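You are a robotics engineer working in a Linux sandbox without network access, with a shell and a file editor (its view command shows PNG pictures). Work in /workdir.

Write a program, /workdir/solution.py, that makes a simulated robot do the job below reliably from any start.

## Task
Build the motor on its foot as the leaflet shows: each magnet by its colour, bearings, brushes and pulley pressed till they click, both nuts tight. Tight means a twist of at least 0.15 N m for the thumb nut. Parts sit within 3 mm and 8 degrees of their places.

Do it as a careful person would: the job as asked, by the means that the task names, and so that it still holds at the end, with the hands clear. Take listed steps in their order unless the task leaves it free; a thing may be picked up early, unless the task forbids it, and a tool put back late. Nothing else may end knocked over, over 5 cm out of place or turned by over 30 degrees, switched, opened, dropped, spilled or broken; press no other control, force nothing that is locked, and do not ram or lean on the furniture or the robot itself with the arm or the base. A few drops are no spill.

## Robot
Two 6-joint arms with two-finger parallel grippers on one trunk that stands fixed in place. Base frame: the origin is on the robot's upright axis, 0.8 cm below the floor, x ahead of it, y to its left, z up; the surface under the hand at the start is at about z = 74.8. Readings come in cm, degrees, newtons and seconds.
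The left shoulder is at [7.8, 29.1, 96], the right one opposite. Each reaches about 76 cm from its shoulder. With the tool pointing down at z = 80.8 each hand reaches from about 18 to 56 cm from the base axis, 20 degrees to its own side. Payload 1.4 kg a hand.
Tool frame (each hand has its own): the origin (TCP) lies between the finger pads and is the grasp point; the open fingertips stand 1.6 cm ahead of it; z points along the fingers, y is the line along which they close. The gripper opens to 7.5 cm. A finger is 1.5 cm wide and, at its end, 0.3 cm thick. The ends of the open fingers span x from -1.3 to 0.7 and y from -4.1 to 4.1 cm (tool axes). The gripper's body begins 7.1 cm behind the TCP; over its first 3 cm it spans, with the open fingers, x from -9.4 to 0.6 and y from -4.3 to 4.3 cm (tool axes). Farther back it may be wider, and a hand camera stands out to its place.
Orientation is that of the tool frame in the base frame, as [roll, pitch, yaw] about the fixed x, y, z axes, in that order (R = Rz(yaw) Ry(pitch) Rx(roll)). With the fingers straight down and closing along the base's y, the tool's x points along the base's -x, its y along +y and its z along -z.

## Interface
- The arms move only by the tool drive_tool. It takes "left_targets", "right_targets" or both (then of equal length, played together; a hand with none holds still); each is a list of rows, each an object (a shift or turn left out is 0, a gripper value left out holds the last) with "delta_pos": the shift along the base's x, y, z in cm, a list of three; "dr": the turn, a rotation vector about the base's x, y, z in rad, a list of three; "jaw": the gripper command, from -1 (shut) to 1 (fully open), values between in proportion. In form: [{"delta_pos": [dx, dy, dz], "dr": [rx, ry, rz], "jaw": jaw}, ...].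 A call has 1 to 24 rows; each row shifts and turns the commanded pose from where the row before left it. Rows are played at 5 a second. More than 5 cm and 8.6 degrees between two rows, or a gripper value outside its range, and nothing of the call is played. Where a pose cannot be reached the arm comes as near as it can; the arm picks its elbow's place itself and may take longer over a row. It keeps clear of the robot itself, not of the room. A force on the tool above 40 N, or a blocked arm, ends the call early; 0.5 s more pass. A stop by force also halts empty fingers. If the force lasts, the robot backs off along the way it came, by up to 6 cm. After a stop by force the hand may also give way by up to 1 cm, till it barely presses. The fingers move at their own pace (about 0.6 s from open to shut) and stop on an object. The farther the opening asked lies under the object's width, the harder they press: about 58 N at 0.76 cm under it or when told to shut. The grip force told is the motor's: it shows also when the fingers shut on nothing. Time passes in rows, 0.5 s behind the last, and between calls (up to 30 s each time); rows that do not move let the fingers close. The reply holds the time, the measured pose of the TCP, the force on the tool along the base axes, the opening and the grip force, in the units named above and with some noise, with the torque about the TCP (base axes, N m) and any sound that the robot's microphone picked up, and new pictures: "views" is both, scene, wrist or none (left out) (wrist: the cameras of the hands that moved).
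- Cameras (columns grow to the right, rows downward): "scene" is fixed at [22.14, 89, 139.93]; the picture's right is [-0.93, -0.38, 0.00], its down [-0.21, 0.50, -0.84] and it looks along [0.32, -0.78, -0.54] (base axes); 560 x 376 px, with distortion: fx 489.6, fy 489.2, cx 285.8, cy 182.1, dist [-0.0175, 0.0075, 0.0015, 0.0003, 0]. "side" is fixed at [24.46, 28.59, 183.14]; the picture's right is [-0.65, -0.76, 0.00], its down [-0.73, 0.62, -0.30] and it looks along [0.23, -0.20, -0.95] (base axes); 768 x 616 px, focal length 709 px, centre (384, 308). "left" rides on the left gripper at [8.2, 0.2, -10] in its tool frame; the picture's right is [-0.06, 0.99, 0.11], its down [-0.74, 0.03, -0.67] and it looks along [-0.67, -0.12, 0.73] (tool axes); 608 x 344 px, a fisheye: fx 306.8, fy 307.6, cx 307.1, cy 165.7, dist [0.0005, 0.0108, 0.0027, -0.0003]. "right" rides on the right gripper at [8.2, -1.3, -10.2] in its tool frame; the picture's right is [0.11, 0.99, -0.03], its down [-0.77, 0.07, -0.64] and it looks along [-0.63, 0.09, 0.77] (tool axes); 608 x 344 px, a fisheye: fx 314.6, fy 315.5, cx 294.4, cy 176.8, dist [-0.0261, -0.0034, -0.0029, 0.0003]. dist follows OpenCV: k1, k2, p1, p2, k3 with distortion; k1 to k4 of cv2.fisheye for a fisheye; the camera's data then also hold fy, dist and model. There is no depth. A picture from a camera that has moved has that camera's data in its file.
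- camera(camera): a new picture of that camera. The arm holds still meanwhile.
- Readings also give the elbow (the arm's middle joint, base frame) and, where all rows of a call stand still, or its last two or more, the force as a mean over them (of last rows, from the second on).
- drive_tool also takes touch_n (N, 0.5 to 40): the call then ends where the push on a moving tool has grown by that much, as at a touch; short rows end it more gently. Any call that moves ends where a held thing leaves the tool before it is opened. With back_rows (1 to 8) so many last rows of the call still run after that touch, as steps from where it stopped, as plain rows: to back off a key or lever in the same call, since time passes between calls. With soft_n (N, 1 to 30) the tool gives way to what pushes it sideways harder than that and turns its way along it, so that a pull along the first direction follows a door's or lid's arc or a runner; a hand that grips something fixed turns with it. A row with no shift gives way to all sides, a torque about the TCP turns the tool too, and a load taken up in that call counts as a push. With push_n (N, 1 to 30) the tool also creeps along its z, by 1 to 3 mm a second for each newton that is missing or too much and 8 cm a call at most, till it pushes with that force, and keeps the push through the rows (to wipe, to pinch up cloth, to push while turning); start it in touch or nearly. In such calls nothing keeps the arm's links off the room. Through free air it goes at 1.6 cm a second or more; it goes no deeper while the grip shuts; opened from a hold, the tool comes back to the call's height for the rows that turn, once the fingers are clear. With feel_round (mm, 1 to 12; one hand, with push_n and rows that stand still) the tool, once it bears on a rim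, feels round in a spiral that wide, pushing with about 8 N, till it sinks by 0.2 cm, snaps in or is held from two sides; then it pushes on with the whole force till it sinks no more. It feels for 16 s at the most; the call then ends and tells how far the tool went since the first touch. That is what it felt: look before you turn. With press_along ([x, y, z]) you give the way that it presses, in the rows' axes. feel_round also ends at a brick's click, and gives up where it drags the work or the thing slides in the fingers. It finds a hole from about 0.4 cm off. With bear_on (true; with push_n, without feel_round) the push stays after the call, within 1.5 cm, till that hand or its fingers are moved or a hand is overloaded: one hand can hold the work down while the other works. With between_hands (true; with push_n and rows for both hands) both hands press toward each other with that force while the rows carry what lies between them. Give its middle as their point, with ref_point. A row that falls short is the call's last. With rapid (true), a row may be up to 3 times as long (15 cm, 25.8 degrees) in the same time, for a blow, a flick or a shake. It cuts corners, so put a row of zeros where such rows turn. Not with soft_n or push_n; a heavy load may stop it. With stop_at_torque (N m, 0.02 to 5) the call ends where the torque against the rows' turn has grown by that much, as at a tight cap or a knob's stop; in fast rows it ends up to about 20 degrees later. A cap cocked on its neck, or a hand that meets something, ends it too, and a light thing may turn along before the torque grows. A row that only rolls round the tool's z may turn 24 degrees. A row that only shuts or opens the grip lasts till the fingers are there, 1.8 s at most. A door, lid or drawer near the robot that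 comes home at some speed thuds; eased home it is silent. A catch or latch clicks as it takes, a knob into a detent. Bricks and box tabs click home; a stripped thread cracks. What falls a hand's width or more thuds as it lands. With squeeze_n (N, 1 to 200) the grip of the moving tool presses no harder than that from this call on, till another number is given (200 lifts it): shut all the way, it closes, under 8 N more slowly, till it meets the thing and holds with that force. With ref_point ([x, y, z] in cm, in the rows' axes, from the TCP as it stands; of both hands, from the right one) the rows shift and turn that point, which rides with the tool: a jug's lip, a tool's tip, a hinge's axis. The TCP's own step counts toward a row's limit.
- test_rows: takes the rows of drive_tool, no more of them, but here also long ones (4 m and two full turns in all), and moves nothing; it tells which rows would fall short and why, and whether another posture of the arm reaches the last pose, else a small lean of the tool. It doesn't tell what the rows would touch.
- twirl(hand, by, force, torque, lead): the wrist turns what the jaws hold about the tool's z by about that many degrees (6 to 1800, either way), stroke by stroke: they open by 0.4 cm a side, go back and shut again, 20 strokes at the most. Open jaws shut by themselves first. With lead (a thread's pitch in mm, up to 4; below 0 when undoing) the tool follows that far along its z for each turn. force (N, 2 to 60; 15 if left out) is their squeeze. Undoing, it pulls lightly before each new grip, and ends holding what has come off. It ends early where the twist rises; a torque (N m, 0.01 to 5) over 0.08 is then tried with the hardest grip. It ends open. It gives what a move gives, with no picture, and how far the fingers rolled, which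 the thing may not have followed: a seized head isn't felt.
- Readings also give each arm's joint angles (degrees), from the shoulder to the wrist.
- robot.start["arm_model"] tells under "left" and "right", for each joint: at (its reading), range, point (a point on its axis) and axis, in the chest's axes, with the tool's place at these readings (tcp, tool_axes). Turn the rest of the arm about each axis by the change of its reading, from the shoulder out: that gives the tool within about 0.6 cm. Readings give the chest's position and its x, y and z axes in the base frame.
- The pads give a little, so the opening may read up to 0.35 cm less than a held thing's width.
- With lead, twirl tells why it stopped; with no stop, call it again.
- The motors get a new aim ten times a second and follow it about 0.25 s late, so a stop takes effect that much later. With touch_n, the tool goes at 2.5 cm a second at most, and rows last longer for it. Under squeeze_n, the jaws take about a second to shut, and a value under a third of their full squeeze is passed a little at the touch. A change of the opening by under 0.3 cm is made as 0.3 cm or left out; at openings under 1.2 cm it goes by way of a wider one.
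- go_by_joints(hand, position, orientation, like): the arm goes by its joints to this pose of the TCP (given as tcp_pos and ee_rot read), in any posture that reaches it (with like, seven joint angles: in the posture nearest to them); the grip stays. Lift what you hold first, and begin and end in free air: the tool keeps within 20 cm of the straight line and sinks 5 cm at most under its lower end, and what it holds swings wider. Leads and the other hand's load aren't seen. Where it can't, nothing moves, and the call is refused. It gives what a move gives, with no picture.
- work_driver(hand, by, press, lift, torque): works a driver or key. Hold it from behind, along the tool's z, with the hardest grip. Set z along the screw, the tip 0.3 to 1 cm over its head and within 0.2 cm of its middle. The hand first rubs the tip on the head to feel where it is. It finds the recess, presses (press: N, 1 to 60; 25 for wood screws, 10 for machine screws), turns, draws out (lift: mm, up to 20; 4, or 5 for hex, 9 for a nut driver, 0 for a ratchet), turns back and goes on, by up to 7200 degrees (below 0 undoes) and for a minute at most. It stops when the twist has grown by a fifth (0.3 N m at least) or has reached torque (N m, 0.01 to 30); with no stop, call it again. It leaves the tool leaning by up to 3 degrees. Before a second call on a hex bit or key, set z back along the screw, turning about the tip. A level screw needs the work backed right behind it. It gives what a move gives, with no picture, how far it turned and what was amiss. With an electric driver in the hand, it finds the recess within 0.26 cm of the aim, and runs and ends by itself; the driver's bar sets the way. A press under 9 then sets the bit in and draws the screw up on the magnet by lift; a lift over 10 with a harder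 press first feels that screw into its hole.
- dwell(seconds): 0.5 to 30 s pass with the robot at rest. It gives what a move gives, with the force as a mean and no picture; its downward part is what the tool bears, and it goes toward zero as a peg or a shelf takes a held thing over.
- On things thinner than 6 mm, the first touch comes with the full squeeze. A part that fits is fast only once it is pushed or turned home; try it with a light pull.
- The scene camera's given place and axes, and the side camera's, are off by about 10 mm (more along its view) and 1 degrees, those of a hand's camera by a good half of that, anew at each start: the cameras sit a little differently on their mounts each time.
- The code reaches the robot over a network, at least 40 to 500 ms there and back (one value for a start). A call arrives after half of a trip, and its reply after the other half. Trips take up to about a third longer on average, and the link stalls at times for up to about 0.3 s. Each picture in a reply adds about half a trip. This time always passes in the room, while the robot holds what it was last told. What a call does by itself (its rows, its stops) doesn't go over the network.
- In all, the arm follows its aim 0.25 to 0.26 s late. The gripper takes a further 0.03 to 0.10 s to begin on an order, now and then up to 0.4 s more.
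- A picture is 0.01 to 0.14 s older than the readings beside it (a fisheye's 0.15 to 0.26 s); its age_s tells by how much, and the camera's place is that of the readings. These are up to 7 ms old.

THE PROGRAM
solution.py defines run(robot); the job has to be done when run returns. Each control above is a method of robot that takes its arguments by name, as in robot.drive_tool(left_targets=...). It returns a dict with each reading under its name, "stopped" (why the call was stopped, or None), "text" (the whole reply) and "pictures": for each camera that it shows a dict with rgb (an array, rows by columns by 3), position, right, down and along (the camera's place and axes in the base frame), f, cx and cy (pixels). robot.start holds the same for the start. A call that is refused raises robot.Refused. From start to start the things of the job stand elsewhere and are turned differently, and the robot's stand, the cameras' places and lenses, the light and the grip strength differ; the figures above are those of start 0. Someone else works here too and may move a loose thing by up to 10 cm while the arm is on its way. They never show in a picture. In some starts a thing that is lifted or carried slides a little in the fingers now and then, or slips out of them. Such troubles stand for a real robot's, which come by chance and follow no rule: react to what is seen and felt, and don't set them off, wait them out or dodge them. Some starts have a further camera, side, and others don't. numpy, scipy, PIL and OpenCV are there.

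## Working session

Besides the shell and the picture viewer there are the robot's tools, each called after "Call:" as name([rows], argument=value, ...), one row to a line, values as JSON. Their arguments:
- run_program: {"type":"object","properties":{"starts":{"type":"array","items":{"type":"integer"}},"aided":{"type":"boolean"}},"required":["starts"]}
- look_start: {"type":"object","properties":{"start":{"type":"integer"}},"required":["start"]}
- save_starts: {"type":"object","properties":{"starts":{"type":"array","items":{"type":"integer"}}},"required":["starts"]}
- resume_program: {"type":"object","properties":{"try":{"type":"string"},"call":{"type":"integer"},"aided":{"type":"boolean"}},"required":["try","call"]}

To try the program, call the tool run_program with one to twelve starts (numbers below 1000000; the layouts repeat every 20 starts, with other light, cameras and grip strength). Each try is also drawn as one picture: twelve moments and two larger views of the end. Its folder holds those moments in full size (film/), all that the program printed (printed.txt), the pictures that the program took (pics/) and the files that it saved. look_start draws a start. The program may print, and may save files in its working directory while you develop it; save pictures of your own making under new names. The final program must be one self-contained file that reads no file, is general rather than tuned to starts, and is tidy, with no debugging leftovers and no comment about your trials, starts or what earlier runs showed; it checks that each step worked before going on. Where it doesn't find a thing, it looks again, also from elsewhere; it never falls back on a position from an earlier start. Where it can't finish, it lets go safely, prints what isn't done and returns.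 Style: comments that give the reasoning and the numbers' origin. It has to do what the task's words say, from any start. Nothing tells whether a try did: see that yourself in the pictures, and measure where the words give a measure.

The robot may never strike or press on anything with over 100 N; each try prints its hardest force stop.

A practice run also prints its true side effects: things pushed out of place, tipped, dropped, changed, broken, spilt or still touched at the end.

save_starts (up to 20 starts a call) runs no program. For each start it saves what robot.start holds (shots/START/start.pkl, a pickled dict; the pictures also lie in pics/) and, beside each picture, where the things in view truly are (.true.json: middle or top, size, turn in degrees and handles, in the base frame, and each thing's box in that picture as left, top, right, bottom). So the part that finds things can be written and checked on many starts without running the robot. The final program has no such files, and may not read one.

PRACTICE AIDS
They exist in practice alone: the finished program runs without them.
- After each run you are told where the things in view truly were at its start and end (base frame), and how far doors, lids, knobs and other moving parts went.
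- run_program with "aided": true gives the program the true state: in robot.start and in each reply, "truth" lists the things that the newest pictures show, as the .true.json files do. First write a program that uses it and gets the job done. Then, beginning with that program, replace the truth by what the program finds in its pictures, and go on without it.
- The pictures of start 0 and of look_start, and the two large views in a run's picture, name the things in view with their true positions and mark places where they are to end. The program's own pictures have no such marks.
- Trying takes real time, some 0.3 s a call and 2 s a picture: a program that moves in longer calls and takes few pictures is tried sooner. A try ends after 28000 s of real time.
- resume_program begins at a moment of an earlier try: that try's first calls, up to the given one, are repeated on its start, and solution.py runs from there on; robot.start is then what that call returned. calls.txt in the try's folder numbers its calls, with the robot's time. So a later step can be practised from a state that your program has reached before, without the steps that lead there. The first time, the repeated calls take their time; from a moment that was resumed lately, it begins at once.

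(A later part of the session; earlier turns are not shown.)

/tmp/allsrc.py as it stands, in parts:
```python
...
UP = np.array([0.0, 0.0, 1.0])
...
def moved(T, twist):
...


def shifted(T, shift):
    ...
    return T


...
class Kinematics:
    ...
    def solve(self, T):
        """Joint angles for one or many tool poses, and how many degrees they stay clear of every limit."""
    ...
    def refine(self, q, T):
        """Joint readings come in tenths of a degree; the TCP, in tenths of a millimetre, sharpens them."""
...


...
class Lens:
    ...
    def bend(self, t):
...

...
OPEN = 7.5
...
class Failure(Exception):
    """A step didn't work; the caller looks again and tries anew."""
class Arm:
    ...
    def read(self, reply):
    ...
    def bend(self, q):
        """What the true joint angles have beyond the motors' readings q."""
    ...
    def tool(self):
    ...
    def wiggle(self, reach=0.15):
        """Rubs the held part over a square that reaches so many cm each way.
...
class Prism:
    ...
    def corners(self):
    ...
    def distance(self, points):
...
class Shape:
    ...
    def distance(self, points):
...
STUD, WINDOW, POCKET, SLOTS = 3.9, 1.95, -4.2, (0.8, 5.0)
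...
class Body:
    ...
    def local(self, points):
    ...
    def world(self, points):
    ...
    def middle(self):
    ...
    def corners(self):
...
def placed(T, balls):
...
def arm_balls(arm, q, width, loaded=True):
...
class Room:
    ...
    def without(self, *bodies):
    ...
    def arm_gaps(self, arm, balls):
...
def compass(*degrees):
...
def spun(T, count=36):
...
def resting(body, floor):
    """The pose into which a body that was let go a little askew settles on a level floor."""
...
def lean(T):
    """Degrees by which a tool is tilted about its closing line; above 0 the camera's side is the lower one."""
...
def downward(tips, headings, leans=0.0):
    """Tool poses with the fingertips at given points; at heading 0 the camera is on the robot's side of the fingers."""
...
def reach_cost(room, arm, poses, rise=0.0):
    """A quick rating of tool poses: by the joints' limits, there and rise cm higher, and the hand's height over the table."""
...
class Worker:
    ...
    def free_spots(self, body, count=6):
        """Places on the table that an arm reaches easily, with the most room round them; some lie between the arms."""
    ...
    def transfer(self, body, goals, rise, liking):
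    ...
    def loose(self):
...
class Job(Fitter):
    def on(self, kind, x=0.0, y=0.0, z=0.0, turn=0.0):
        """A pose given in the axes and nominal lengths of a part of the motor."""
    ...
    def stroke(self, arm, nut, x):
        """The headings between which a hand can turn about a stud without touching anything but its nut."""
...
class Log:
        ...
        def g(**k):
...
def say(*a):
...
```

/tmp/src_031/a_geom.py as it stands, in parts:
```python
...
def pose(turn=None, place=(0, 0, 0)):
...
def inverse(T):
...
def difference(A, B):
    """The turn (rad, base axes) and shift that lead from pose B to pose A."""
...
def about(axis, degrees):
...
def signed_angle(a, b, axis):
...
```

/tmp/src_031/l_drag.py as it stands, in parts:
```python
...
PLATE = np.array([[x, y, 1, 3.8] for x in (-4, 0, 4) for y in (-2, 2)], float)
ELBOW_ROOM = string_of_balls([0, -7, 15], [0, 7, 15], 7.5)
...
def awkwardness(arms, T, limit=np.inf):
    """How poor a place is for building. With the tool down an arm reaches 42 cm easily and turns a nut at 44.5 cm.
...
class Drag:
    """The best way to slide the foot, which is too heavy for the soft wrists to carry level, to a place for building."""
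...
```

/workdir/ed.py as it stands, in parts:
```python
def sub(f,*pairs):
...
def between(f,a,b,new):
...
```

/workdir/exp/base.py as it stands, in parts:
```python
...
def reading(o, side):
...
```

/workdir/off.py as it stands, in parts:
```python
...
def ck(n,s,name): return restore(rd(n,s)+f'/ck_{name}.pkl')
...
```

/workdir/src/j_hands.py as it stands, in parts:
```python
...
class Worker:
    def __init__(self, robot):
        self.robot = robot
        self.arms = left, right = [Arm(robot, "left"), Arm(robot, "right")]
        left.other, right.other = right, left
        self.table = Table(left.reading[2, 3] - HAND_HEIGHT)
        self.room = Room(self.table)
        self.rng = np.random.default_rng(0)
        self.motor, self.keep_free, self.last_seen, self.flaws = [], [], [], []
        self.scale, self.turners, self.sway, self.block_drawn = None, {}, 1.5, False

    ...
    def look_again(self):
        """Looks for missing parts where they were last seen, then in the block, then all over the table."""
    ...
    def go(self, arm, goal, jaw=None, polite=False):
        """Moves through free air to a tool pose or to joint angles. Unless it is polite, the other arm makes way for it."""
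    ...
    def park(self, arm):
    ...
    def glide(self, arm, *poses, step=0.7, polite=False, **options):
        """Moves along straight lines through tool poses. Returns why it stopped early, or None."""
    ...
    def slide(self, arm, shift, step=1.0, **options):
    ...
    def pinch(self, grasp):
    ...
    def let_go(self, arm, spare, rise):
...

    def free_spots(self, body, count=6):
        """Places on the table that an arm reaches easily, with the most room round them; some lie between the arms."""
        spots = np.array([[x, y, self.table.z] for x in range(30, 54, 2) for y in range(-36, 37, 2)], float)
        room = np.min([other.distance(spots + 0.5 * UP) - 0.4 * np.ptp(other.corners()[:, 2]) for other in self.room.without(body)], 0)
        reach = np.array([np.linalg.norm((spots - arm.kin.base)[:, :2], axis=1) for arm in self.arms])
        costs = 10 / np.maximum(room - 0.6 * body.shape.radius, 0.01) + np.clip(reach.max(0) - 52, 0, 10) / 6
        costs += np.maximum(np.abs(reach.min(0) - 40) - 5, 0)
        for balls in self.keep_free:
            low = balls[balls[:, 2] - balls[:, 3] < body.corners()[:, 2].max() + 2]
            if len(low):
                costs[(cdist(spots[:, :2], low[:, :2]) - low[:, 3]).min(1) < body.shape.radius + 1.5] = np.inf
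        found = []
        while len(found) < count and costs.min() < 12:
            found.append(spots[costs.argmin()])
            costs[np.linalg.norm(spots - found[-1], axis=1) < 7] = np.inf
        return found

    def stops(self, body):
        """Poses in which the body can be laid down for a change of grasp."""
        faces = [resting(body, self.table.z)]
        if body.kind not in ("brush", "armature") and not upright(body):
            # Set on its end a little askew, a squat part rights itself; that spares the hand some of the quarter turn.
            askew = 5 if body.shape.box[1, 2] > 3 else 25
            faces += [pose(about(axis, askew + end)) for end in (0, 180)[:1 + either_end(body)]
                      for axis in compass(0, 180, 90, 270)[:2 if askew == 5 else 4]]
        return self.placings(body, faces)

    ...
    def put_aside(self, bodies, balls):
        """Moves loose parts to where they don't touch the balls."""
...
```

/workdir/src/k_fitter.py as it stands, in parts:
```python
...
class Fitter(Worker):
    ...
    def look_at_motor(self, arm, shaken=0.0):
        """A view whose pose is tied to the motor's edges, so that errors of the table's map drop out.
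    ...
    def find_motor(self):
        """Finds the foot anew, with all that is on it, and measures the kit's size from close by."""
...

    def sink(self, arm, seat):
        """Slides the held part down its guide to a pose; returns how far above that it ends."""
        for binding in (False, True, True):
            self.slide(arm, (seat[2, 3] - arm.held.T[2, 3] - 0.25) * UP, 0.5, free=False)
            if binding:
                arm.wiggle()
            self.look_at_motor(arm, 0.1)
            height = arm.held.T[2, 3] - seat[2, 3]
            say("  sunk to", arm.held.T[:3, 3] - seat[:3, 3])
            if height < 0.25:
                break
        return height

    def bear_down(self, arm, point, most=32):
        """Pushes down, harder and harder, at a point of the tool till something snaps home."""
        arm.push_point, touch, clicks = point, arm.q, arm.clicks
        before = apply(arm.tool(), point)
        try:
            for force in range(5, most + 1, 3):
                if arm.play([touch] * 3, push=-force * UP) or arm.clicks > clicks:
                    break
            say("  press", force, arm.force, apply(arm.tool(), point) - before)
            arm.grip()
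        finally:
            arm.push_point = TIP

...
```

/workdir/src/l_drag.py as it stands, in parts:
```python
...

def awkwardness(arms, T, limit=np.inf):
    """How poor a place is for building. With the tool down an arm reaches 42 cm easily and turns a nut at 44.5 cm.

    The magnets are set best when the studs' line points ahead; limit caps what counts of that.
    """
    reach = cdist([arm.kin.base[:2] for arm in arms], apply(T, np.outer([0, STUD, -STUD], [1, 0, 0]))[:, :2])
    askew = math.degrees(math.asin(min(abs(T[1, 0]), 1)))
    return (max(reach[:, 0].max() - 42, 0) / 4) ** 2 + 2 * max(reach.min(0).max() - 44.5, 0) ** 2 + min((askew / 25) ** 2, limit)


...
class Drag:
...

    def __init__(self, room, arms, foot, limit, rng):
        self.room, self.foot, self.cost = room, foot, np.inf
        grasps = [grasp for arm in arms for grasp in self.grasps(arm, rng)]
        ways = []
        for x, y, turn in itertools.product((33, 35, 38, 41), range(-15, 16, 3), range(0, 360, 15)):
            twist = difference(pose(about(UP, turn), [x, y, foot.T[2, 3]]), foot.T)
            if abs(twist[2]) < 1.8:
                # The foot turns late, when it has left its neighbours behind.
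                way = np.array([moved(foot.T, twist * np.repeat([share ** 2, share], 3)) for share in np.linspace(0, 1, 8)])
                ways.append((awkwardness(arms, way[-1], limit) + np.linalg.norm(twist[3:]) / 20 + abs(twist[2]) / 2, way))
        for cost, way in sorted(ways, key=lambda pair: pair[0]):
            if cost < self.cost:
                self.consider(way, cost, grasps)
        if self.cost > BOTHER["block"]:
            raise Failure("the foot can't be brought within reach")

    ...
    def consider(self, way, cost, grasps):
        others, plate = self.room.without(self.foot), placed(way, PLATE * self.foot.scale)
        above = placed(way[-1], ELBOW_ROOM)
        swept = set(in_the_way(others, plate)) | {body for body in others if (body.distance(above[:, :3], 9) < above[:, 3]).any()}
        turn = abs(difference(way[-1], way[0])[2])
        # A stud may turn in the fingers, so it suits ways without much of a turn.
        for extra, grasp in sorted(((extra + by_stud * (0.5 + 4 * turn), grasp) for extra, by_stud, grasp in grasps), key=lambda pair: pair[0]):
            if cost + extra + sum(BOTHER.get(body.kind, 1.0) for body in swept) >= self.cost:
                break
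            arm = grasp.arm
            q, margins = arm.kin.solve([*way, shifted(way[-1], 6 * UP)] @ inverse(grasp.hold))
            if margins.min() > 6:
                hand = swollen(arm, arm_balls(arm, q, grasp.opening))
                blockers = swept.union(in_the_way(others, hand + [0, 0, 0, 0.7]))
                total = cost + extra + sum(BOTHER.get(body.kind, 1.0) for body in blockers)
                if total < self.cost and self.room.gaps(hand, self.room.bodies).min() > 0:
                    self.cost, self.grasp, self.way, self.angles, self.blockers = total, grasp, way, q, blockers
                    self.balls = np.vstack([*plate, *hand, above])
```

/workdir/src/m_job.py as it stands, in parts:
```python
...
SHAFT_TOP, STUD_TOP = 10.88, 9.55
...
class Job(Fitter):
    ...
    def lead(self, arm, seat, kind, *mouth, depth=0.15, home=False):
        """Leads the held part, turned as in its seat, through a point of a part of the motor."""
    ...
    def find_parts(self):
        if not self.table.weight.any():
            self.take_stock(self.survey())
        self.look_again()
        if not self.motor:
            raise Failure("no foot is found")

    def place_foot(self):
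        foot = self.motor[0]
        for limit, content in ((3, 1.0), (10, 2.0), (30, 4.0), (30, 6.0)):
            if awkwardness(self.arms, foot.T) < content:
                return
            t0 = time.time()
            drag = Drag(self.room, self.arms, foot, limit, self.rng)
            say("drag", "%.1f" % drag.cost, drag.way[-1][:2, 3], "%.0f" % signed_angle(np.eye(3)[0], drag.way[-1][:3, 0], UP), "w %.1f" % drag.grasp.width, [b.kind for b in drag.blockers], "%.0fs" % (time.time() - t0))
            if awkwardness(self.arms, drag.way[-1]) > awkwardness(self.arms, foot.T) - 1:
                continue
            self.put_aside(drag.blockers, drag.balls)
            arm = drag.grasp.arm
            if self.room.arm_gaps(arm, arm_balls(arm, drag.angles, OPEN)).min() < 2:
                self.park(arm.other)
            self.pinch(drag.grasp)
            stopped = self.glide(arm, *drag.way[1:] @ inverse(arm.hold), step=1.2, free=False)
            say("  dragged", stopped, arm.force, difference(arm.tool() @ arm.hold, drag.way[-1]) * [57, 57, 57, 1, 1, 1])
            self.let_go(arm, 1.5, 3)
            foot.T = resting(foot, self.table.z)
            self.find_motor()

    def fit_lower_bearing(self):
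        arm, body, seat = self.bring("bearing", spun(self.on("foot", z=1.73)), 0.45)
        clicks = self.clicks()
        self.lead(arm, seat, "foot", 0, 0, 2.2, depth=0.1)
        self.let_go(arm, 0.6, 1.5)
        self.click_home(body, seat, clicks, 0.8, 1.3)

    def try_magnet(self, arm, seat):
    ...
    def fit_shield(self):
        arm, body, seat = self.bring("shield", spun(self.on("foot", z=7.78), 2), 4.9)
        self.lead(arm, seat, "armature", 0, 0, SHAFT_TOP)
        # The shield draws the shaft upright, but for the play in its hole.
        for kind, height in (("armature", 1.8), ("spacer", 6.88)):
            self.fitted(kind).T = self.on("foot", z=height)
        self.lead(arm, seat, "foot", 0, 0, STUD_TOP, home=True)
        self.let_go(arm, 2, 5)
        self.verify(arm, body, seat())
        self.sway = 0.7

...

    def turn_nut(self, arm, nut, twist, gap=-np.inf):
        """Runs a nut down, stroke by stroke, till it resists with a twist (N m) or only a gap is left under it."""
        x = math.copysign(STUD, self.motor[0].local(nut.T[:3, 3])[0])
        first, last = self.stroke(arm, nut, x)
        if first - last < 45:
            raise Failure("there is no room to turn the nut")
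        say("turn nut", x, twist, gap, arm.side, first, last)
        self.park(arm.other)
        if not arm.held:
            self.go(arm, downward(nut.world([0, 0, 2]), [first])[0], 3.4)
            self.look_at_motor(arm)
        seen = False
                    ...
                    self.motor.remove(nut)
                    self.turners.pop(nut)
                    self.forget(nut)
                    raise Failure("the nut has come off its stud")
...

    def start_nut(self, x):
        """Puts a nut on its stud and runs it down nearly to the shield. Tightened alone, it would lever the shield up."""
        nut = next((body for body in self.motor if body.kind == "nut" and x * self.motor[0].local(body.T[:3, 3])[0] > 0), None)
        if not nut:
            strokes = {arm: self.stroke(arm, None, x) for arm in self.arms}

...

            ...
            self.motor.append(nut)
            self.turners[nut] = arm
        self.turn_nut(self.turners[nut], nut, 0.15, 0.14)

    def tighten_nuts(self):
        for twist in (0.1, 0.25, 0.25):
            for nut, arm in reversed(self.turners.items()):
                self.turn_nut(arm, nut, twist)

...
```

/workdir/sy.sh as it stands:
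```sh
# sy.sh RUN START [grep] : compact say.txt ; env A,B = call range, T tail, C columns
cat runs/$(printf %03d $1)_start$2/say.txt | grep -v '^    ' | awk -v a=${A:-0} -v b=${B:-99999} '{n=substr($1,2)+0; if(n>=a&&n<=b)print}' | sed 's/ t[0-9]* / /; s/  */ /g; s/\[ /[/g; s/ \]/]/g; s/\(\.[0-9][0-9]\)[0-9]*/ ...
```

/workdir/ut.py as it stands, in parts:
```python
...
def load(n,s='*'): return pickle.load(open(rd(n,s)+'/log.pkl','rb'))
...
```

```bash
cd /workdir && A=190 B=250 T=40 sh sy.sh 32 30; cat off.py | head -70; ls runs/032_start30 | head -50 | tr '\n' ' '
```

```text
#190 width 4.31 4.39 skew 0 moved [.01 .02 -. .02] sup .49
#194 weight .7 hold change [.61 .09 .02 .02 -.01 -.01] sup .58 78 [.16 .24 .24 .14 .18 1.29]
#198 down [-.5 .75 .15 -.17 -.12 -.09]
#201 rests [-. .05 .19 .01] sup .55 <gnet [49.6 19.9] y0 t0 [74.0 78.4]>
#201 fetch red magnet hops 1 cost 6.1 .4s
#204 pick red magnet left lean 22 open 5.0 [-.02 -.02 -.02 .] sup .52
#209 refit [-. -. -.] err [.03 .02 -.27] [-. .02 .06]
#211 width 4.31 4.39 skew 0 moved [-.02 -.01 .01 -.] sup .50
#216 motor moved [18.5 1.95 -1.16] sup .05 .39 573 67
#220 weight .7 hold change [.1 -2.02 -.95 -.2 -.04 .03] sup .56 186 [.24 .17 .35 .08 .13 .12]
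#220 vague .05
#231 aimed 1.1 [.01 .03 .] h .65 [-.23 .11 -.68]
#232 TEXT ['heard: snap'] ['heard']
#236 CHECK red magnet [-1.9 .5 1.26 -.03 -.14 -.08] sup .51 170 <gnet [36.2 4.4] y-149 t0 [75.6 80.1]>
#236 CHECKPOINT 03
#236 ===== 4 the blue magnet
#236 fetch blue magnet hops 3 cost 9.4 2.2s
#240 pick blue magnet left lean 25 open 6.3 [. .02 .01 .01] sup .53
#249 refit [-.01 . -.] err [.19 -.02 .06] [.03 -.02 .05]
import sys;sys.path.insert(0,'/workdir')
from ut import *
_s=''.join(open(f).read() for f in sorted(glob.glob('/workdir/src/*.py'))+['/workdir/exp/dev.py']);open('/tmp/allsrc.py','w').write(_s);exec(compile(_s,'/tmp/allsrc.py','exec'))
def say(*a): print(*a)
def ck(n,s,name): return restore(rd(n,s)+f'/ck_{name}.pkl')
def zoom(v,bodies,half=None,n=400,P=None,draw=True,gam=.65):
    P=bodies[0].middle() if P is None else P;half=half or bodies[0].shape.radius*1.05
    c=v.T[:3,3];z=unit(P-c);x=unit(np.cross(z,UP));y=np.cross(z,x)
    g=np.linspace(-half,half,n);U,W=np.meshgrid(g,g)
    uv=v.project(P+U[...,None]*x+W[...,None]*y).astype(np.float32)
    im=cv2.remap(np.ascontiguousarray(v.rgb[:,:,::-1]),uv,None,cv2.INTER_LANCZOS4);im=(255*(im/255.)**gam).astype(np.uint8)
    for b in bodies if draw else ():
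        p,_=b.edges(c);p=p[unhidden(v,p,[o for o in bodies if o is not b])]-c;p=p*(np.linalg.norm(P-c)/(p@z))[:,None]
        for a in (np.c_[p@x,p@y]/half+1)/2*(n-1): cv2.circle(im,tuple(int(k) for k in a*16),14,(255,0,255),-1,cv2.LINE_AA,4)
    return im
def mosaic(tb,V):
    S=np.zeros(MAP_SIZE[::-1]+(3,));W=np.zeros(MAP_SIZE[::-1])
    for v in V:
        uv,sh=tb.lookup(v);w=(cv2.remap(v.free,uv,None,cv2.INTER_LINEAR)>.99)*sh**6
        S+=cv2.remap(v.rgb,uv,None,cv2.INTER_LINEAR)*w[...,None];W+=w
    return np.ascontiguousarray((S/(W[...,None]+1e-30))[...,::-1].astype(np.uint8).transpose(1,0,2)[::-1,::-1])
def snapshot(n,s,k): return restore(glob.glob(rd(n,s)+f'/snap_{k:02d}_*')[0])
def drawballs(im,v,P,half,B):
    c=v.T[:3,3];z=unit(P-c);x=unit(np.cross(z,UP));y=np.cross(z,x);n=len(im)
    p=B[:,:3]-c;k=np.linalg.norm(P-c)/(p@z);p=p*k[:,None]
    for a,r in zip((np.c_[p@x,p@y]/half+1)/2*(n-1),B[:,3]*k/half*n/2): cv2.circle(im,tuple(int(u) for u in a),int(abs(r)),(0,255,255),1,cv2.LINE_AA)
    return im
def joints(n,s,side,a,b,base=0):
    L=load(n,s);k=Kinematics(pickle.load(open(f'/workdir/shots/{s%20}/start.pkl','rb')),side);q0=None;c=np.zeros(6)
    for j in range(a-base,min(b-base+1,len(L))):
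        nm,kk,o=L[j]
        if side+'_targets' not in kk: print(j+base,nm);continue
        q=np.array(o[side+'_joint angles'])[[0,1,3,4,5,6]]
        if q0 is None: q0=q;print(q0)
        else: c=c+sum(np.degrees(np.linalg.solve(k.jacobian(q),np.r_[r['dr'],r['delta_pos']])) for r in kk[side+'_targets'])
        print(j+base,len(kk[side+'_targets']),'c',' '.join('%5.1f'%x for x in c),' q',' '.join('%5.1f'%x for x in q-q0),'F',' '.join('%3.0f'%x for x in o[side+'_contact_force']))
exec(open('/workdir/exp/aid.py').read())
from tr import truth as _truth
def surveyed(s,fit=True):
    n=13 if s in(0,7,12,18) else 21;w,V=ck(n,s,'survey');T=_truth(s) if n==13 else pickle.load(open(rd(n,s)+'/truth.pkl','rb'))
    for v in V: v.floats=None
    if fit: populate(w,V,T)
    return w,V,T
def nearest(V,b,n=3): return sorted([v for v in V if v.shows(v.project(b.middle()[None]))[0]],key=lambda v:np.linalg.norm(v.T[:3,3]-b.middle()))[:n]
SURVEYED=[*range(15),18]
def views_at(w,n,s,a,b,base=0):
    """rebuild the registered views of calls a..b"""
    import json
    L=load(n,s);cams=[i for i,l in enumerate(L) if l[0]=='camera']
    fs=sorted([f for f in glob.glob(rd(n,s)+'/pics/*.png') if not os.path.basename(f).startswith('000_')],key=lambda f:int(os.path.basename(f).split('_')[0]))[-len(cams):]
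    out=[]
    for i,f in zip(cams,fs):
        if a<=i+base<=b:
            for arm in w.arms: arm.read([l[2] for l in L[:i] if 'left_ee_rot' in l[2]][-1]);arm.residue=np.zeros(6)
            arm=[x for x in w.arms if x.side==L[i][1]['camera']][0];assert arm.side in f
            J=json.load(open(f[:-3]+'json'));J['rgb']=cv2.imread(f)[:,:,::-1]
            v=View(arm,J);w.table.register(v);v.call=i+base;out.append(v)
    return out
calls.txt ck_00.pkl ck_01.pkl ck_02.pkl ck_03.pkl ck_04.pkl ck_05.pkl ck_06.pkl ck_07.pkl ck_08.pkl ck_09.pkl ck_10.pkl ck_11.pkl ck_12.pkl film film.png log.pkl pics printed.txt say.txt snap_01_bearing.pkl snap_02_doneredmagnet.pkl snap_03_donebluemagnet.pkl snap_04_armature.pkl snap_05_armature.pkl snap_06_donearmature.pkl snap_07_spacer.pkl snap_08_donespacer.pkl snap_09_can.pkl snap_10_can.pkl snap_11_donecan.pkl snap_12_shield.pkl snap_13_shield.pkl snap_14_doneshield.pkl snap_15_bearing.pkl snap_16_brush.pkl snap_17_brush.pkl snap_18_brush.pkl snap_19_nut.pkl snap_20_nut.pkl solution.py 
```

```bash
cd /workdir && export OMP_NUM_THREADS=1 && cat > t_.py <<'E'
exec(open('/workdir/off.py').read())
w=ck(32,30,'02');L=load(32,30)
arm=w.arms[0];foot=w.motor[0]
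w3=ck(32,30,'03')
mag=[b for b in w.room.bodies if b.kind=='red magnet'][0]
arm.held=mag;arm.hold=w3.arms[0].hold
for j in range(212,217):
    nm,kk,o=L[j]
    if nm!='drive_tool': print(j,nm);continue
    prev=[l[2] for l in L[:j] if 'left_ee_rot' in l[2]][-1]
    arm.read(prev);T=arm.reading.copy();q=arm.q.copy();out=[]
    for r in kk['left_targets']:
        T=moved(T,np.r_[r['dr'],r['delta_pos']]);q=arm.kin.refine(q,T)
        B=arm_balls(arm,q+arm.bend(q),arm.width)
        d=foot.distance(B[:,:3],20)-B[:,3];out.append('%.1f(%d)'%(d.min(),d.argmin()))
    print(j,len(B),' '.join(out));arm.read(o);print(q,arm.q,o['clock'])
E
python3 t_.py 2>&1 | head -30
```

```text
212 166 7.0(143) 7.5(143) 7.9(143) 8.3(143) 8.8(143) 9.2(143) 9.3(143) 9.4(143)
[ 15.5   47.47  68.18  69.41 111.74 102.7 ] [ 15.43  50.84  66.79  71.15 111.66 103.07] 424.6
213 166 8.1(143) 9.4(143) 10.7(143) 9.5(143) 8.8(143) 8.3(143) 7.9(143) 7.6(143) 7.2(152) 6.6(152) 6.1(150) 5.7(150) 5.4(150) 5.2(148) 5.0(146) 4.8(146) 4.6(146) 4.1(75) 3.6(69) 3.2(69) 3.0(69) 2.7(69) 2.3(63) 2.0(63)
[30.04 37.31 84.42 56.63 97.21 29.81] [27.5  33.81 87.49 53.2  92.88 26.53] 430.6
214 166 2.3(58) 2.2(58) 2.2(57) 2.0(54) 1.9(54) 2.0(54) 2.3(54) 2.5(54) 2.5(54) 2.6(54) 2.4(0) 2.3(0) 2.2(0) 2.1(0) 1.9(0) 1.8(0) 1.7(56) 1.6(56) 1.6(56)
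[ 39.18  23.06 104.5   38.3   79.67 -37.02] [ 37.67  22.52 105.19  38.19  76.51 -39.83] 435.3
215 166 1.5(54) 1.5(59) 1.4(64) 1.2(16) 1.0(22) 0.8(28) 0.5(154) 0.3(154) 0.3(154)
[ 37.63  29.1  107.06  33.36  78.41 -39.96] [ 38.09  25.31 108.85  31.7   77.27 -40.  ] 437.9
216 camera
```

```bash
cd /workdir && cp -r src /tmp/src_032 && sed -n 1,249p src/h_grasp.py
```

```text
# ---------------------------------------------------------------- choosing grasps

def compass(*degrees):
    return np.array([about(UP, turn)[:, 0] for turn in degrees])


ANY, ACROSS = compass(*range(0, 360, 3)), compass(*range(75, 106, 5), *range(255, 286, 5))
# Two opposite places on a part that the pads can press, in the part's axes: x and y of the point midway between them,
# the directions in which the fingers may close, the width, and between which heights the fingertips may end.
# A pinch with a skew only serves to bring a part nearer: the pads close up to that many degrees off, and turn it straight.
Pinch = namedtuple("Pinch", "middle ways width low high skew", defaults=[0])
MAGNET_PINCHES = [Pinch((0, 1.35), compass(0, 180), 4.32, 2.6, 3.9), Pinch((0, 2.26), np.array([UP, -UP]), 4.4, 2.2, 2.2)]
PINCHES = {
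    "foot": [Pinch((0, 0), ACROSS, 3.54, 1.63, 1.63), *(Pinch((x, 0), ANY, 0.48, 5.0, 6.0, 1) for x in (STUD, -STUD))],
    "bearing": [Pinch((0, 0), ANY, 2.38, 0.35, 0.35)],
    "red magnet": MAGNET_PINCHES,
    "blue magnet": MAGNET_PINCHES,
    "armature": [Pinch((0, 0), ANY, 0.78, 7.0, 8.5)],
    "spacer": [Pinch((0, 0), ANY, 1.58, 0.2, 0.2)],
    "can": [Pinch((0, 0), ANY, 5.78, 3.8, 4.5)],
    "shield": [Pinch((0, 0), ACROSS, 5.8, 0.2, 0.2), Pinch((0, 0), ANY, 2.86, 0.93, 0.93, 1)],
    "brush": [Pinch((0, 0), compass(0, 180), 1.18, 2.0, 2.3), Pinch((0, 0), compass(90, 270), 0.8, 2.0, 2.3),
              Pinch((0, 0), np.array([UP, -UP]), 2.95, 1.47, 1.47, 12), Pinch((0, 0), compass(0, 180), 1.18, 1.6, 2.3, 40)],
    "nut": [Pinch((0, 0), ANY, 2.16, 0.4, 0.4)],
    "fan": [Pinch((0, 0), compass(*range(0, 360, 45)), 5.0, 0.6, 0.6)],
    "pulley": [Pinch((0, 0), ANY, 2.4, 0.1, 0.1)],
}
WEIGHTS = {"can": 2.0, "armature": 2.4, "shield": 0.8, "red magnet": 0.6, "blue magnet": 0.6}     # N, from volume and material
TWO_ENDED = ("bearing", "spacer", "can", "pulley", "red magnet", "blue magnet")
Grasp = namedtuple("Grasp", "arm body hold width opening way")
TIP_GAP = 0.12                         # fingertips stay this far above what a part lies on


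def upright(body):
    return abs(body.T[2, 2]) > 0.7


def spun(T, count=36):
    return np.array([T @ pose(about(UP, 360 * k / count)) for k in range(count)])


def either_end(body):
    return body.kind in TWO_ENDED and not body.tried


def reversed_pose(body, T):
    """The pose in which a part whose ends are alike fills the same place, end for end."""
    return T @ pose(about([0, 1, 0], 180), [0, 0, 2 * body.shape.middle[2] * body.scale])


def is_round(body):
    return body.kind in ("bearing", "armature", "spacer", "can", "nut", "pulley")


def grounded(body, floor):
    return shifted(body.T, (floor - body.corners()[:, 2].min()) * UP)


def resting(body, floor):
    """The pose into which a body that was let go a little askew settles on a level floor."""
    up = body.T[2, :3]
    flat = np.sign(up) * (np.abs(up) == np.abs(up).max())
    if not upright(body) and is_round(body):
        flat = up * [1, 1, body.kind == "armature"]
    turn = Rotation.align_vectors([UP], [body.T[:3, :3] @ flat])[0].as_matrix()
    return grounded(body.at(pose(turn, body.middle()) @ shifted(body.T, -body.middle())), floor)


def lean(T):
    """Degrees by which a tool is tilted about its closing line; above 0 the camera's side is the lower one."""
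    return np.degrees(np.arctan2(-T[..., 2, 0], -T[..., 2, 2]))


def downward(tips, headings, leans=0.0):
    """Tool poses with the fingertips at given points; at heading 0 the camera is on the robot's side of the fingers."""
    angles = np.c_[headings, -np.broadcast_to(leans, len(headings))]
    T = np.tile(np.eye(4), (len(headings), 1, 1))
    T[:, :3, :3] = Rotation.from_euler("ZY", angles, degrees=True).as_matrix() * [-1, 1, -1]
    T[:, :3, 3] = tips - T[:, :3, :3] @ TIP
    return T


def trial_grasps(body, floor, rng, count):
    """Tool poses that pinch the body with a level closing line; for each, a row of its pinch's width, skew and way."""
    poses, rows, axis = [np.zeros((0, 4, 4))], [np.zeros((0, 5))], body.T[:3, 2]
    for pinch in PINCHES[body.kind]:
        ways = pinch.ways[np.abs(pinch.ways @ body.T[2, :3]) < 0.2]
        if not len(ways):
            continue
        ways = ways[rng.integers(len(ways), size=count)]
        y = Rotation.from_rotvec(np.outer(rng.uniform(-1, 1, count) * pinch.skew, UP), degrees=True).apply(ways @ body.T[:3, :3].T)
        level = unit(np.cross(UP, y))
        tilt = np.radians(rng.uniform(-50, 65, (count, 1)))
        z = np.cos(tilt) * np.cross(level, y) - np.sin(tilt) * level
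        R = np.stack([np.cross(y, z), y, z], -1)
        heights = rng.uniform(pinch.low, pinch.high, count)
        other_end = rng.random(count) < (axis[2] < 0 if upright(body) else 0.5 * (body.kind in TWO_ENDED))
        heights = np.where(other_end, body.shape.box[1, 2] - heights, heights)
        deepest = body.world(np.c_[np.tile(pinch.middle, (count, 1)), heights])
        if not upright(body):
            deepest[:, 2] = np.maximum(deepest[:, 2] - 1.0, floor + TIP_GAP) + (pinch.skew > 0) * rng.uniform(0, 0.3, count)
        # A tilted finger reaches deepest with a corner.
        corner = np.clip(tilt / math.radians(30), -1, 1)
        origin = deepest - (R @ (TIP + corner * [0.6, 0, 0])[..., None])[..., 0]
        origin[:, 2:] += 0.6 * (1 - np.abs(corner)) * np.abs(np.sin(tilt))
        if not (upright(body) or pinch.skew or body.kind.endswith("magnet")):
            # Once the part is stood up, neither corner may reach below that height.
            ends = body.local(origin[:, None] + (TIP + np.outer([-0.6, 0.6], [1, 0, 0])) @ R.transpose(0, 2, 1))[..., 2]
            origin += np.outer(heights - np.where(other_end, ends.max(1), ends.min(1)), axis * body.scale)
        T = np.tile(np.eye(4), (count, 1, 1))
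        T[:, :3, :3], T[:, :3, 3] = R, origin
        poses.append(T)
        rows.append(np.c_[np.tile([pinch.width * body.scale, pinch.skew], (count, 1)), ways])
    return np.vstack(poses), np.vstack(rows)


def reach_cost(room, arm, poses, rise=0.0):
    """A quick rating of tool poses: by the joints' limits, there and rise cm higher, and the hand's height over the table."""
    hand = hand_balls(arm)
    hand = hand[(hand[:, 0] < -8) | (hand[:, 0] > 7) | (hand[:, 2] > 1.2)]
    heights = poses[:, 2, :3] @ hand[:, :3].T + poses[:, 2, 3:] - hand[:, 3] - needed_room(hand)
    costs, left = np.full(len(poses), np.inf), np.flatnonzero(heights.min(1) > room.table.z)
    margins = arm.kin.solve([poses[left], shifted(poses[left], (rise + 4) * UP)])[1].min(0)
    costs[left] = np.where(margins > 5, 8 / np.maximum(margins, 5), np.inf)
    return costs


def needed_room(hand):
    """The camera steers the fingertips; farther back the hand's doubtful tilt, some 2 degrees, needs room."""
    return 0.045 * np.linalg.norm((hand[:, :3] - TIP)[:, ::2], axis=1)


def arm_room(arm, count):
    need = needed_room(hand_balls(arm))
    return np.r_[need, np.full(count - len(need), 1.5)]


def swollen(arm, balls):
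    return balls + np.outer(arm_room(arm, balls.shape[-2]), [0, 0, 0, 1])


def crowding(room, arm, poses, openings, body, at):
    """How cramped the hand is at tool poses and just above them, with the body at another pose: infinite if it touches."""
    costs, openings, left = np.zeros(len(poses)), np.broadcast_to(openings, len(poses)), np.arange(len(poses))
    for rise in (0, 1.2, 3):
        balls = arm_balls(arm, arm.kin.solve(shifted(poses[left], rise * UP))[0], openings[left], loaded=False)
        need = arm_room(arm, balls.shape[1])
        spare = room.gaps(balls, (body,)) - need
        if at is not None:
            spare = np.minimum(spare, body.at(at).distance(balls[..., :3]) - balls[..., 3] - need)
        costs[left] += np.where(spare.min(1) < 0, np.inf, np.sqrt(np.exp(-np.abs(spare) / (0.15 + need)).sum(1)) / 4)
        left = left[np.isfinite(costs[left])]
        if not len(left):
            break
    return costs


def rating(room, arm, poses, opening, body, rise=0.0):
    """The cost of tool poses by reach and by crowding, where the hand may touch one body."""
    costs = reach_cost(room, arm, poses, rise)
    left = np.flatnonzero(np.isfinite(costs))
    if len(left):
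        costs[left] += crowding(room, arm, poses[left], opening, body, None)
    return costs


def any_lean(arm, tools):
    return (lean(tools) / 70) ** 2


def needed_lean(arm, tools):
    """Leaning far, a hand sees little of what is under it; but a part that was taken lying can't be held otherwise."""
    return np.minimum((lean(tools) / 24) ** 2, 2.3 + (lean(tools) / 50) ** 2)


def little_lean(arm, tools):
    return ((lean(tools) - 5) / 12) ** 2


class Transfer:
    """The easiest way to bring a body into one of the goal poses, with changes of grasp at stops on the table.

    Grasps and resting poses form a graph. Its edges are first rated by reach alone; only those on the best way so far
    are tested against the room, till a way is left that has passed.
    """
    HOP = 2.0                          # the cost of taking a part once more, against that of a cramped pose

    def __init__(self, room, arms, body, goals, stops, liking, rise, rng):
        self.room, self.body, self.grasps = room, body, []
        self.poses = np.array([body.T, *stops, *goals])
        self.final = np.arange(len(self.poses)) > len(stops)
        costs = []
        for arm in arms:
            holds, rows = self.holds(arm, goals[0], rng)
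            widths, rough, ways = rows[:, 0], rows[:, 1] > 0, rows[:, 2:]
            skew = np.linalg.norm(np.cross(holds[:, 1, :3], ways), axis=1)
            spare = np.minimum(rng.choice([0.6, 1.0, 1.8, 1.8], len(holds)), OPEN - widths)
            self.grasps += [Grasp(arm, body, *row) for row in zip(holds, widths, widths + spare + 3 * skew, ways)]
            tools = self.poses[:, None] @ np.linalg.inv(holds)
            costs.append([reach_cost(room, arm, T, rise * final) + (liking if final else any_lean)(arm, T) + 0.4 / spare
                          + np.where(rough, np.inf if final and rise else 0.5 + 3 * skew, 0) for T, final in zip(tools, self.final)])
        self.costs = np.hstack(costs) + 0.8
        self.tested = ~np.isfinite(self.costs)
        for _ in range(150):
            way = self.best_way()
            untested = [(p, g) for p, g in way if not self.tested[p, g]]
            if not untested:
                break
            self.test(*untested[0])
        if not way or untested:
            raise Failure(f"no grasp is found for the {body.kind}")
        self.grasp, self.direct, self.goal = self.grasps[way[0][1]], len(way) == 2, self.poses[way[-1][0]]
        # Where the first grasp may end, and what it costs from there on.
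        ends = np.isfinite(self.onward) & (self.final == self.direct) & (np.arange(len(self.poses)) > 0)
        self.ends, self.end_costs = self.poses[ends], self.onward[ends]

    def holds(self, arm, goal, rng):
        body, floor = self.body, self.body.corners()[:, 2].min()
        poses, rows = trial_grasps(body, floor, rng, 3000)
        chosen = rng.permutation(np.flatnonzero(np.isfinite(reach_cost(self.room, arm, poses))))[:200 + 100 * len(PINCHES[body.kind])]
        if not upright(body):
            chosen = np.r_[chosen, rng.permutation(len(poses))[:400]]
        late_poses, late_rows = trial_grasps(body.at(goal), floor, rng, 150)
        return np.vstack([np.linalg.inv(poses[chosen]) @ body.T, np.linalg.inv(late_poses) @ goal]), np.r_[rows[chosen], late_rows]

    def best_way(self):
        """Pairs of pose and grasp, from where the body lies to a goal."""
        self.onward = np.where(self.final, 0.0, np.inf)
        for _ in range(4):
            self.carrying = (self.costs[1:] + self.onward[1:, None]).min(0)
            self.onward = np.where(self.final, 0.0, (self.costs + self.carrying).min(1) + self.HOP)
        way, p = [], 0
        while np.isfinite(self.onward[0]) and not self.final[p]:
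            g = (self.costs[p] + self.carrying).argmin()
            way.append((p, g))
            p = (self.costs[1:, g] + self.onward[1:]).argmin() + 1
            way.append((p, g))
        return way

    def test(self, p, g):
        """Tests one grasp at a pose, and with it the arm's other grasps there."""
        arm = self.grasps[g].arm
        which = [i for i in np.flatnonzero(~self.tested[p]) if self.grasps[i].arm is arm]
        tools = self.poses[p] @ np.linalg.inv([self.grasps[i].hold for i in which])
        openings = np.array([self.grasps[i].opening for i in which])
        self.costs[p, which] += crowding(self.room, arm, tools, openings, self.body, self.poses[p]) - (0.8 if p == 0 else 1.6)
        self.tested[p, which] = True
```

```bash
cd /workdir && sh sy.sh 32 30 'motor at|motor moved|turn nut|fetch nut|FAIL|=====.*nut' | tail -22; grep -n '===== 8' runs/032_start54/say.txt
```

```text
#93 motor at [35.29 4.24] -169 sup .52 size 1.01 .99 <foot [35.1 4.1] y-169 t0 [73.9 83.7]>
#216 motor moved [18.5 1.95 -1.16] sup .05 .39 573 67
#917 ===== 12 the first nut
#917 fetch nut hops 1 cost 7.3 .6s
#974 turn nut 3.9 .15 .14 left -30.0 -160.0
#1132 ===== 13 the second nut
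#1132 fetch nut hops 2 cost 36.7 .5s
#1149 FAILURE the nut slipped out ['start_nut', 'bring', 'fetch', 'set_down', 'go', 'follow', 'play'] <foot [37.0 3.0] y-150 t0 [73.9 83.7]> <ture [37
#1160 motor at [37.2 3.17] -150 sup .47 size 1.01 1.00 <foot [37.0 3.0] y-150 t0 [73.9 83.7]>
#1170 fetch nut hops 1 cost 34.6 .6s
#1214 FAILURE there is no room to turn the nut ['start_nut', 'turn_nut'] <foot [37.0 3.0] y-150 t0 [73.9 83.7]> <ture [37.0 3.0] y156 t0 [75.8 86.9]> 
#1227 motor at [37.19 3.17] -150 sup .46 size 1.01 1.00 <foot [37.0 3.0] y-150 t0 [73.9 83.7]>
#1227 FAILURE there is no room to turn the nut ['start_nut', 'turn_nut'] <foot [37.0 3.0] y-150 t0 [73.9 83.7]> <ture [37.0 3.0] y156 t0 [75.8 86.9]> 
#1238 motor at [37.19 3.17] -150 sup .44 size 1.01 .99 <foot [37.0 3.0] y-150 t0 [73.9 83.7]>
#1238 FAILURE there is no room to turn the nut ['start_nut', 'turn_nut'] <foot [37.0 3.0] y-150 t0 [73.9 83.7]> <ture [37.0 3.0] y156 t0 [75.8 86.9]> 
#1248 motor at [37.19 3.15] -150 sup .49 size 1.01 1.00 <foot [37.0 3.0] y-150 t0 [73.9 83.7]>
#1248 FAILURE there is no room to turn the nut ['start_nut', 'turn_nut'] <foot [37.0 3.0] y-150 t0 [73.9 83.7]> <ture [37.0 3.0] y156 t0 [75.8 86.9]> 
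184:#973 t1486 ===== 8 the shield
```

```bash
cd /workdir && export OMP_NUM_THREADS=1 && cat > t_.py <<'E'
exec(open('/workdir/off.py').read())
w=ck(32,30,'12');x=-STUD
print([(b.kind,b.middle()[:2]) for b in w.loose()], w.motor[0].world([x,0,9.15]))
strokes={arm:w.stroke(arm,None,x) for arm in w.arms};print(strokes.values())
def liking(arm, tools):
    first, last = strokes[arm]
    return (lean(tools) / 4) ** 2 + (200 / (first - last + 1)) ** 2 + 8 + 8 * tools[:, :3, 0] @ compass(first - 10)[0]
nut=[b for b in w.loose() if b.kind=='nut'][0]
print(np.array(w.free_spots(nut)))
seats=spun(w.on("foot", x, 0, 9.15))
p=w.transfer(nut,seats,.4,liking)
left=np.array([g.arm is w.arms[0] for g in p.grasps])
print(p.costs[p.final][:,left].min(),p.costs[p.final][:,~left].min())
c=p.costs[1:][~p.final[1:]].reshape(6,12,-1)
print(c[:,:,left].min((1,2)),c[:,:,~left].min((1,2)))
tools=downward(w.motor[0].world([x,0,9.55]),np.arange(-200,201,20.))
print(reach_cost(w.room,w.arms[0],tools,.4));print(w.arms[0].kin.solve(shifted(tools,4.4*UP))[0][10])
E
python3 t_.py 2>&1 | head -30
```

```text
[('nut', array([ 59.28, -11.22])), ('fan', array([32.9, 26.1])), ('pulley', array([61.99, 57.89]))] [40.63  5.13 83.09]
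dict_values([(np.float64(80.0), np.float64(-85.0)), (np.float64(-35.0), np.float64(-70.0))])
[[ 38.   -16.    73.79]
 [ 50.   -36.    73.79]
 [ 42.   -36.    73.79]
 [ 50.   -28.    73.79]
 [ 44.   -12.    73.79]
 [ 42.   -28.    73.79]]
2.9248933843415523 31.858570158227717
[1.52  inf  inf  inf 1.54  inf] [-0.12  1.21  1.18  1.21  1.2   1.18]
[ inf  inf  inf 0.41 0.44 0.53 0.64 0.78 0.87 0.83 0.7  0.57 0.48 0.41 1.01  inf  inf  inf  inf  inf  inf]
[32.44 49.82 53.57 76.61 90.   32.44]
```

```bash
cd /workdir && A=985 B=1060 T=30 sh sy.sh 32 54
```

```text
#988 weight 1.1 hold change [.25 -.25 -.19 -.16 -.02 .23] sup .44 562 [.15 .12 .11 .08 .04 .06]
#988 vague .30
#991 weight 1.1 hold change [.3 -.58 -.34 -.14 -.02 .22] sup .41 683 [.14 .1 .1 .07 .04 .05]
#991 vague .07
#991 armature [-.38 .37 . -. -.01 .02] sup .56 [-.39 -.07]
#999 aimed 1.1 [-.01 . .] h .53 [-.19 -.83 .49]
#1001 enter (0, 0) at [-.07 .05 -.36]
#1002 TEXT ['heard: pop'] ['heard']
#1004 weight 1.1 hold change [.06 -.05 .06 -.06 -.01 .07] sup .39 535 [.22 .17 .11 .16 .04 .16]
#1004 vague .03
#1022 aimed 2.4 [.02 .04 .] h .38 [-.06 -.34 -.24]
#1024 motor moved [.07 .16 .04] sup .44 .47 491 100
#1024 enter (0, 0) at [.08 .02 -.87]
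#1026 sunk to [.19 .01 -.16]
#1030 CHECK shield [-.72 -.03 -.51 .06 -.02 .01] sup .49 487 <ield [34.3 13.0] y-164 t0 [82.8 84.2]>
#1030 CHECKPOINT 08
#1030 ===== 9 the upper bearing
#1030 fetch bearing hops 1 cost 5.7 .4s
#1034 pick bearing right lean 23 open 4.3 [.05 -. -.03 -.02] sup .48
#1044 refit [.02 .01 -.01] err [.22 -.04 -.07] [-.01 -. -.02]
#1046 width 2.41 2.53 skew -1 moved [-.01 -.04 -.01 -.] sup .42
#1054 weight .1 hold change [-.44 .99 .13 -.04 -.01 -.03] sup .43 162 [.37 .35 .69 .09 .12 .08]
#1054 vague .05
#1054 armature [.07 .12 . . -. .01] sup .54 [.12 -.07]
```

```bash
cd /workdir && export OMP_NUM_THREADS=1 && cat > t_.py <<'E'
from ed import *
between('src/k_fitter.py','    def sink(self, arm, seat):','    def bear_down','''    def sink(self, arm, seat):
        """Slides the held part down its guide to a pose; returns how far above that it ends.

        Each cm that it is kept from going makes some 10 N, so the stages only grow while it does go.
        """
        height, stage, stuck = arm.held.T[2, 3] - seat[2, 3], 0.8, 0
        while stuck < 3:
            before, way = height, min(stage, height + 0.25)
            self.slide(arm, -way * UP, 0.5, free=False)
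            if stuck:
                arm.wiggle()
            self.look_at_motor(arm, 0.1)
            height = arm.held.T[2, 3] - seat[2, 3]
            say("  sunk to", arm.held.T[:3, 3] - seat[:3, 3])
            if height < 0.25:
                break
            stage, stuck = (2.5 * stage, stuck) if before - height > 0.4 * way else (1.2, stuck + 1)
        return height

''')
between('src/j_hands.py','    def free_spots(self, body, count=6):','    def stops','''    def free_spots(self, body):
        """Places on the table with much room round them: two that each arm reaches easily, and two that both reach."""
        spots = np.array([[x, y, self.table.z] for x in range(30, 54, 2) for y in range(-36, 37, 2)], float)
        room = np.min([other.distance(spots + 0.5 * UP) - 0.4 * np.ptp(other.corners()[:, 2]) for other in self.room.without(body)], 0)
        reach = np.array([np.linalg.norm((spots - arm.kin.base)[:, :2], axis=1) for arm in self.arms])
        costs = 10 / np.maximum(room - 0.6 * body.shape.radius, 0.01) + np.clip(reach.max(0) - 52, 0, 10) / 6
        for balls in self.keep_free:
            low = balls[balls[:, 2] - balls[:, 3] < body.corners()[:, 2].max() + 2]
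            if len(low):
                costs[(cdist(spots[:, :2], low[:, :2]) - low[:, 3]).min(1) < body.shape.radius + 1.5] = np.inf
        found = []
        for distances in (*reach, reach.max(0) - 8) * 2:
            totals = costs + np.maximum(np.abs(distances - 40) - 5, 0)
            if totals.min() < 12:
                found.append(spots[totals.argmin()])
                costs[np.linalg.norm(spots - found[-1], axis=1) < 7] = np.inf
        return found

''')
# drag
sub('src/l_drag.py','''    def __init__(self, room, arms, foot, limit, rng):
        self.room, self.foot, self.cost = room, foot, np.inf
''','''    def __init__(self, room, arms, motor, limit, rng):
        self.room, self.foot, self.others, self.cost = room, motor[0], room.without(*motor), np.inf
''','''        ways = []
        for x, y, turn in itertools.product((33, 35, 38, 41), range(-15, 16, 3), range(0, 360, 15)):
            twist = difference(pose(about(UP, turn), [x, y, foot.T[2, 3]]), foot.T)
            if abs(twist[2]) < 1.8:
                # The foot turns late, when it has left its neighbours behind.
                way = np.array([moved(foot.T, twist * np.repeat([share ** 2, share], 3)) for share in np.linspace(0, 1, 8)])
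                ways.append((awkwardness(arms, way[-1], limit) + np.linalg.norm(twist[3:]) / 20 + abs(twist[2]) / 2, way))
''','''        ways, start = [], self.foot.T
        for x, y, turn, bend in itertools.product((33, 35, 38, 41), range(-15, 16, 3), range(0, 360, 15), (0, 1, -1)):
            twist = difference(pose(about(UP, turn), [x, y, start[2, 3]]), start)
            if abs(twist[2]) < 1.8:
                # The foot turns late, when it has left its neighbours behind. On a bent way x or y takes the lead.
                shares = [[0, 0, s ** 2, s + bend * s * (1 - s), s - bend * s * (1 - s), 0] for s in np.linspace(0, 1, 10)]
                way = np.array([moved(start, twist * share) for share in shares])
                ways.append((awkwardness(arms, way[-1], limit) + np.linalg.norm(twist[3:]) / 20 + (abs(twist[2]) + abs(bend)) / 2, way))
''','''        others, plate = self.room.without(self.foot), placed(way, PLATE * self.foot.scale)
        above = placed(way[-1], ELBOW_ROOM)
''','''        others, plate, above = self.others, placed(way, PLATE * self.foot.scale), placed(way[-1], ELBOW_ROOM)
''')
between('src/m_job.py','    def place_foot(self):','    def fit_lower_bearing','''    def place_foot(self):
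        """Drags the foot to where both hands work well. How it is turned only matters till both magnets are on it."""
        foot, most = self.motor[0], 30 * (len(self.motor) < 4)
        for limit, content in ((3, 1.0), (10, 2.0), (30, 4.0), (30, 6.0)):
            now = awkwardness(self.arms, foot.T, most)
            if now < content:
                return
            t0 = time.time()
            drag = Drag(self.room, self.arms, self.motor, min(limit, most), self.rng)
            say("drag", "%.1f" % drag.cost, drag.way[5][:2, 3], drag.way[-1][:2, 3], "%.0f" % signed_angle(np.eye(3)[0], drag.way[-1][:3, 0], UP), "w %.1f" % drag.grasp.width, [b.kind for b in drag.blockers], "%.0fs" % (time.time() - t0))
            if awkwardness(self.arms, drag.way[-1], most) > now - 1:
                continue
            self.put_aside(drag.blockers, drag.balls)
            arm, start = drag.grasp.arm, foot.T
            if self.room.arm_gaps(arm, arm_balls(arm, drag.angles, OPEN)).min() < 2:
                self.park(arm.other)
            try:
                self.pinch(drag.grasp)
                self.glide(arm, *drag.way[1:] @ inverse(arm.hold), step=1.2, free=False)
                say("  dragged", arm.force, difference(arm.tool() @ arm.hold, drag.way[-1]) * [57, 57, 57, 1, 1, 1])
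                self.let_go(arm, 1.5, 3)
            finally:
                foot.T = resting(foot, self.table.z)
                for body in self.motor[1:]:
                    body.T = foot.T @ inverse(start) @ body.T
            self.find_motor()

''')
sub('src/l_drag.py','def awkwardness(arms, T, limit=np.inf):','def awkwardness(arms, T, limit):')
sub('src/m_job.py','''    def turn_nut(self, arm, nut, twist, gap=-np.inf):''','''    def turn_nut(self, nut, twist, gap=-np.inf):''',
'''        first, last = self.stroke(arm, nut, x)
        if first - last < 45:
            raise Failure("there is no room to turn the nut")
''','''        # The hand with the longest stroke takes over, unless the one that holds the nut has two thirds of that.
        arm = max(self.arms, key=lambda arm: np.subtract(*self.stroke(arm, nut, x)) * (1.5 if arm.held else 1))
        first, last = self.stroke(arm, nut, x)
        if arm.other.held:
            self.let_go(arm.other, 1.2, 2)
        if first - last < 45:
            raise Failure("there is no room to turn the nut")
''','''                    self.turners.pop(nut)
''','','''            self.turners[nut] = arm
        self.turn_nut(self.turners[nut], nut, 0.15, 0.14)''','''        self.turn_nut(nut, 0.15, 0.14)''',
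'''            for nut, arm in reversed(self.turners.items()):
                self.turn_nut(arm, nut, twist)''','''            for x in (-STUD, STUD):
                if not self.nut_on(x):
                    self.start_nut(x)
                self.turn_nut(self.nut_on(x), twist)''',
'''    def start_nut(self, x):''','''    def nut_on(self, x):
        return next((body for body in self.motor if body.kind == "nut" and x * self.motor[0].local(body.T[:3, 3])[0] > 0), None)

    def start_nut(self, x):''',
'''        nut = next((body for body in self.motor if body.kind == "nut" and x * self.motor[0].local(body.T[:3, 3])[0] > 0), None)
        if not nut:
''','''        if not self.nut_on(x):
''',
'''        self.turn_nut(nut, 0.15, 0.14)''','''        self.turn_nut(self.nut_on(x), 0.15, 0.14)''',
'''        self.lead(arm, seat, "armature", 0, 0, SHAFT_TOP)
''','''        self.lead(arm, lambda: shifted(seat(), 3.3 * self.scale * UP), "armature", 0, 0, SHAFT_TOP, home=True)
''','''                        self.look_again()
                step''','''                        self.look_again()
                    if self.motor and again > 1:
                        with contextlib.suppress(Failure):
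                            self.place_foot()
                step''')
sub('src/j_hands.py','self.scale, self.turners, self.sway, self.block_drawn = None, {}, 1.5, False','self.scale, self.sway, self.block_drawn = None, 1.5, False')
E
python3 t_.py; grep -n "def moved" -A6 src/a_geom.py; cat /tmp/t2.py; cat mkall.sh
```

```text
50:def moved(T, twist):
51-    return pose(rot(twist[:3]) @ T[:3, :3], T[:3, 3] + twist[3:])
52-
53-
54-def shifted(T, shift):
55-    T = np.array(T)
56-    T[..., :3, 3] += shift
import sys;sys.path.insert(0,'/workdir')
from off import *
import off
off.say=lambda *a:0
for s in SURVEYED:
    w,V,T=surveyed(s,False)
    w.room=Room(w.table);w.motor=[];w.last_seen=[];w.scale=None
    t=time.time();w.take_stock(V)
    old=[Body(*b) for b in pickle.load(open(f'/tmp/found{s}.pkl','rb'))]
    d=[(b.kind,min([np.linalg.norm(b.middle()-o.middle())+abs(b.T[2,2]-o.T[2,2])+(b.kind in('block','foot'))*(1-b.T[:3,0]@o.T[:3,0]) for o in old if o.kind==b.kind],default=99)) for b in w.room.bodies]
    print(s,w.missing(),[(k,round(float(x),1)) for k,x in d if x>.4],'%.2f'%min(b.merit for b in w.room.bodies),'%.0fs'%(time.time()-t),flush=True)
# mock many starts
printf '%s\n' "$@" | xargs -P2 -I{} sh -c 'OMP_NUM_THREADS=1 N=2000 python3 mock.py {} > /tmp/m{}.txt 2>&1'
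for s in "$@"; do echo "S$s: $(grep -E "${G:-drag |make room|CRASH|NOROUTE|OUTLOOK|Error|FAIL|GAVE}" /tmp/m$s.txt | sed 's/^#[0-9]* t[0-9]* //; s/ <.*//; s/  */ /g' | cut -c1-${C:-130} | uniq | head -${T:-8} | tr '\n' '|') $(tail -2 /tmp/m$s.txt | head -1 | cut -d' ' -f1)"; done
```

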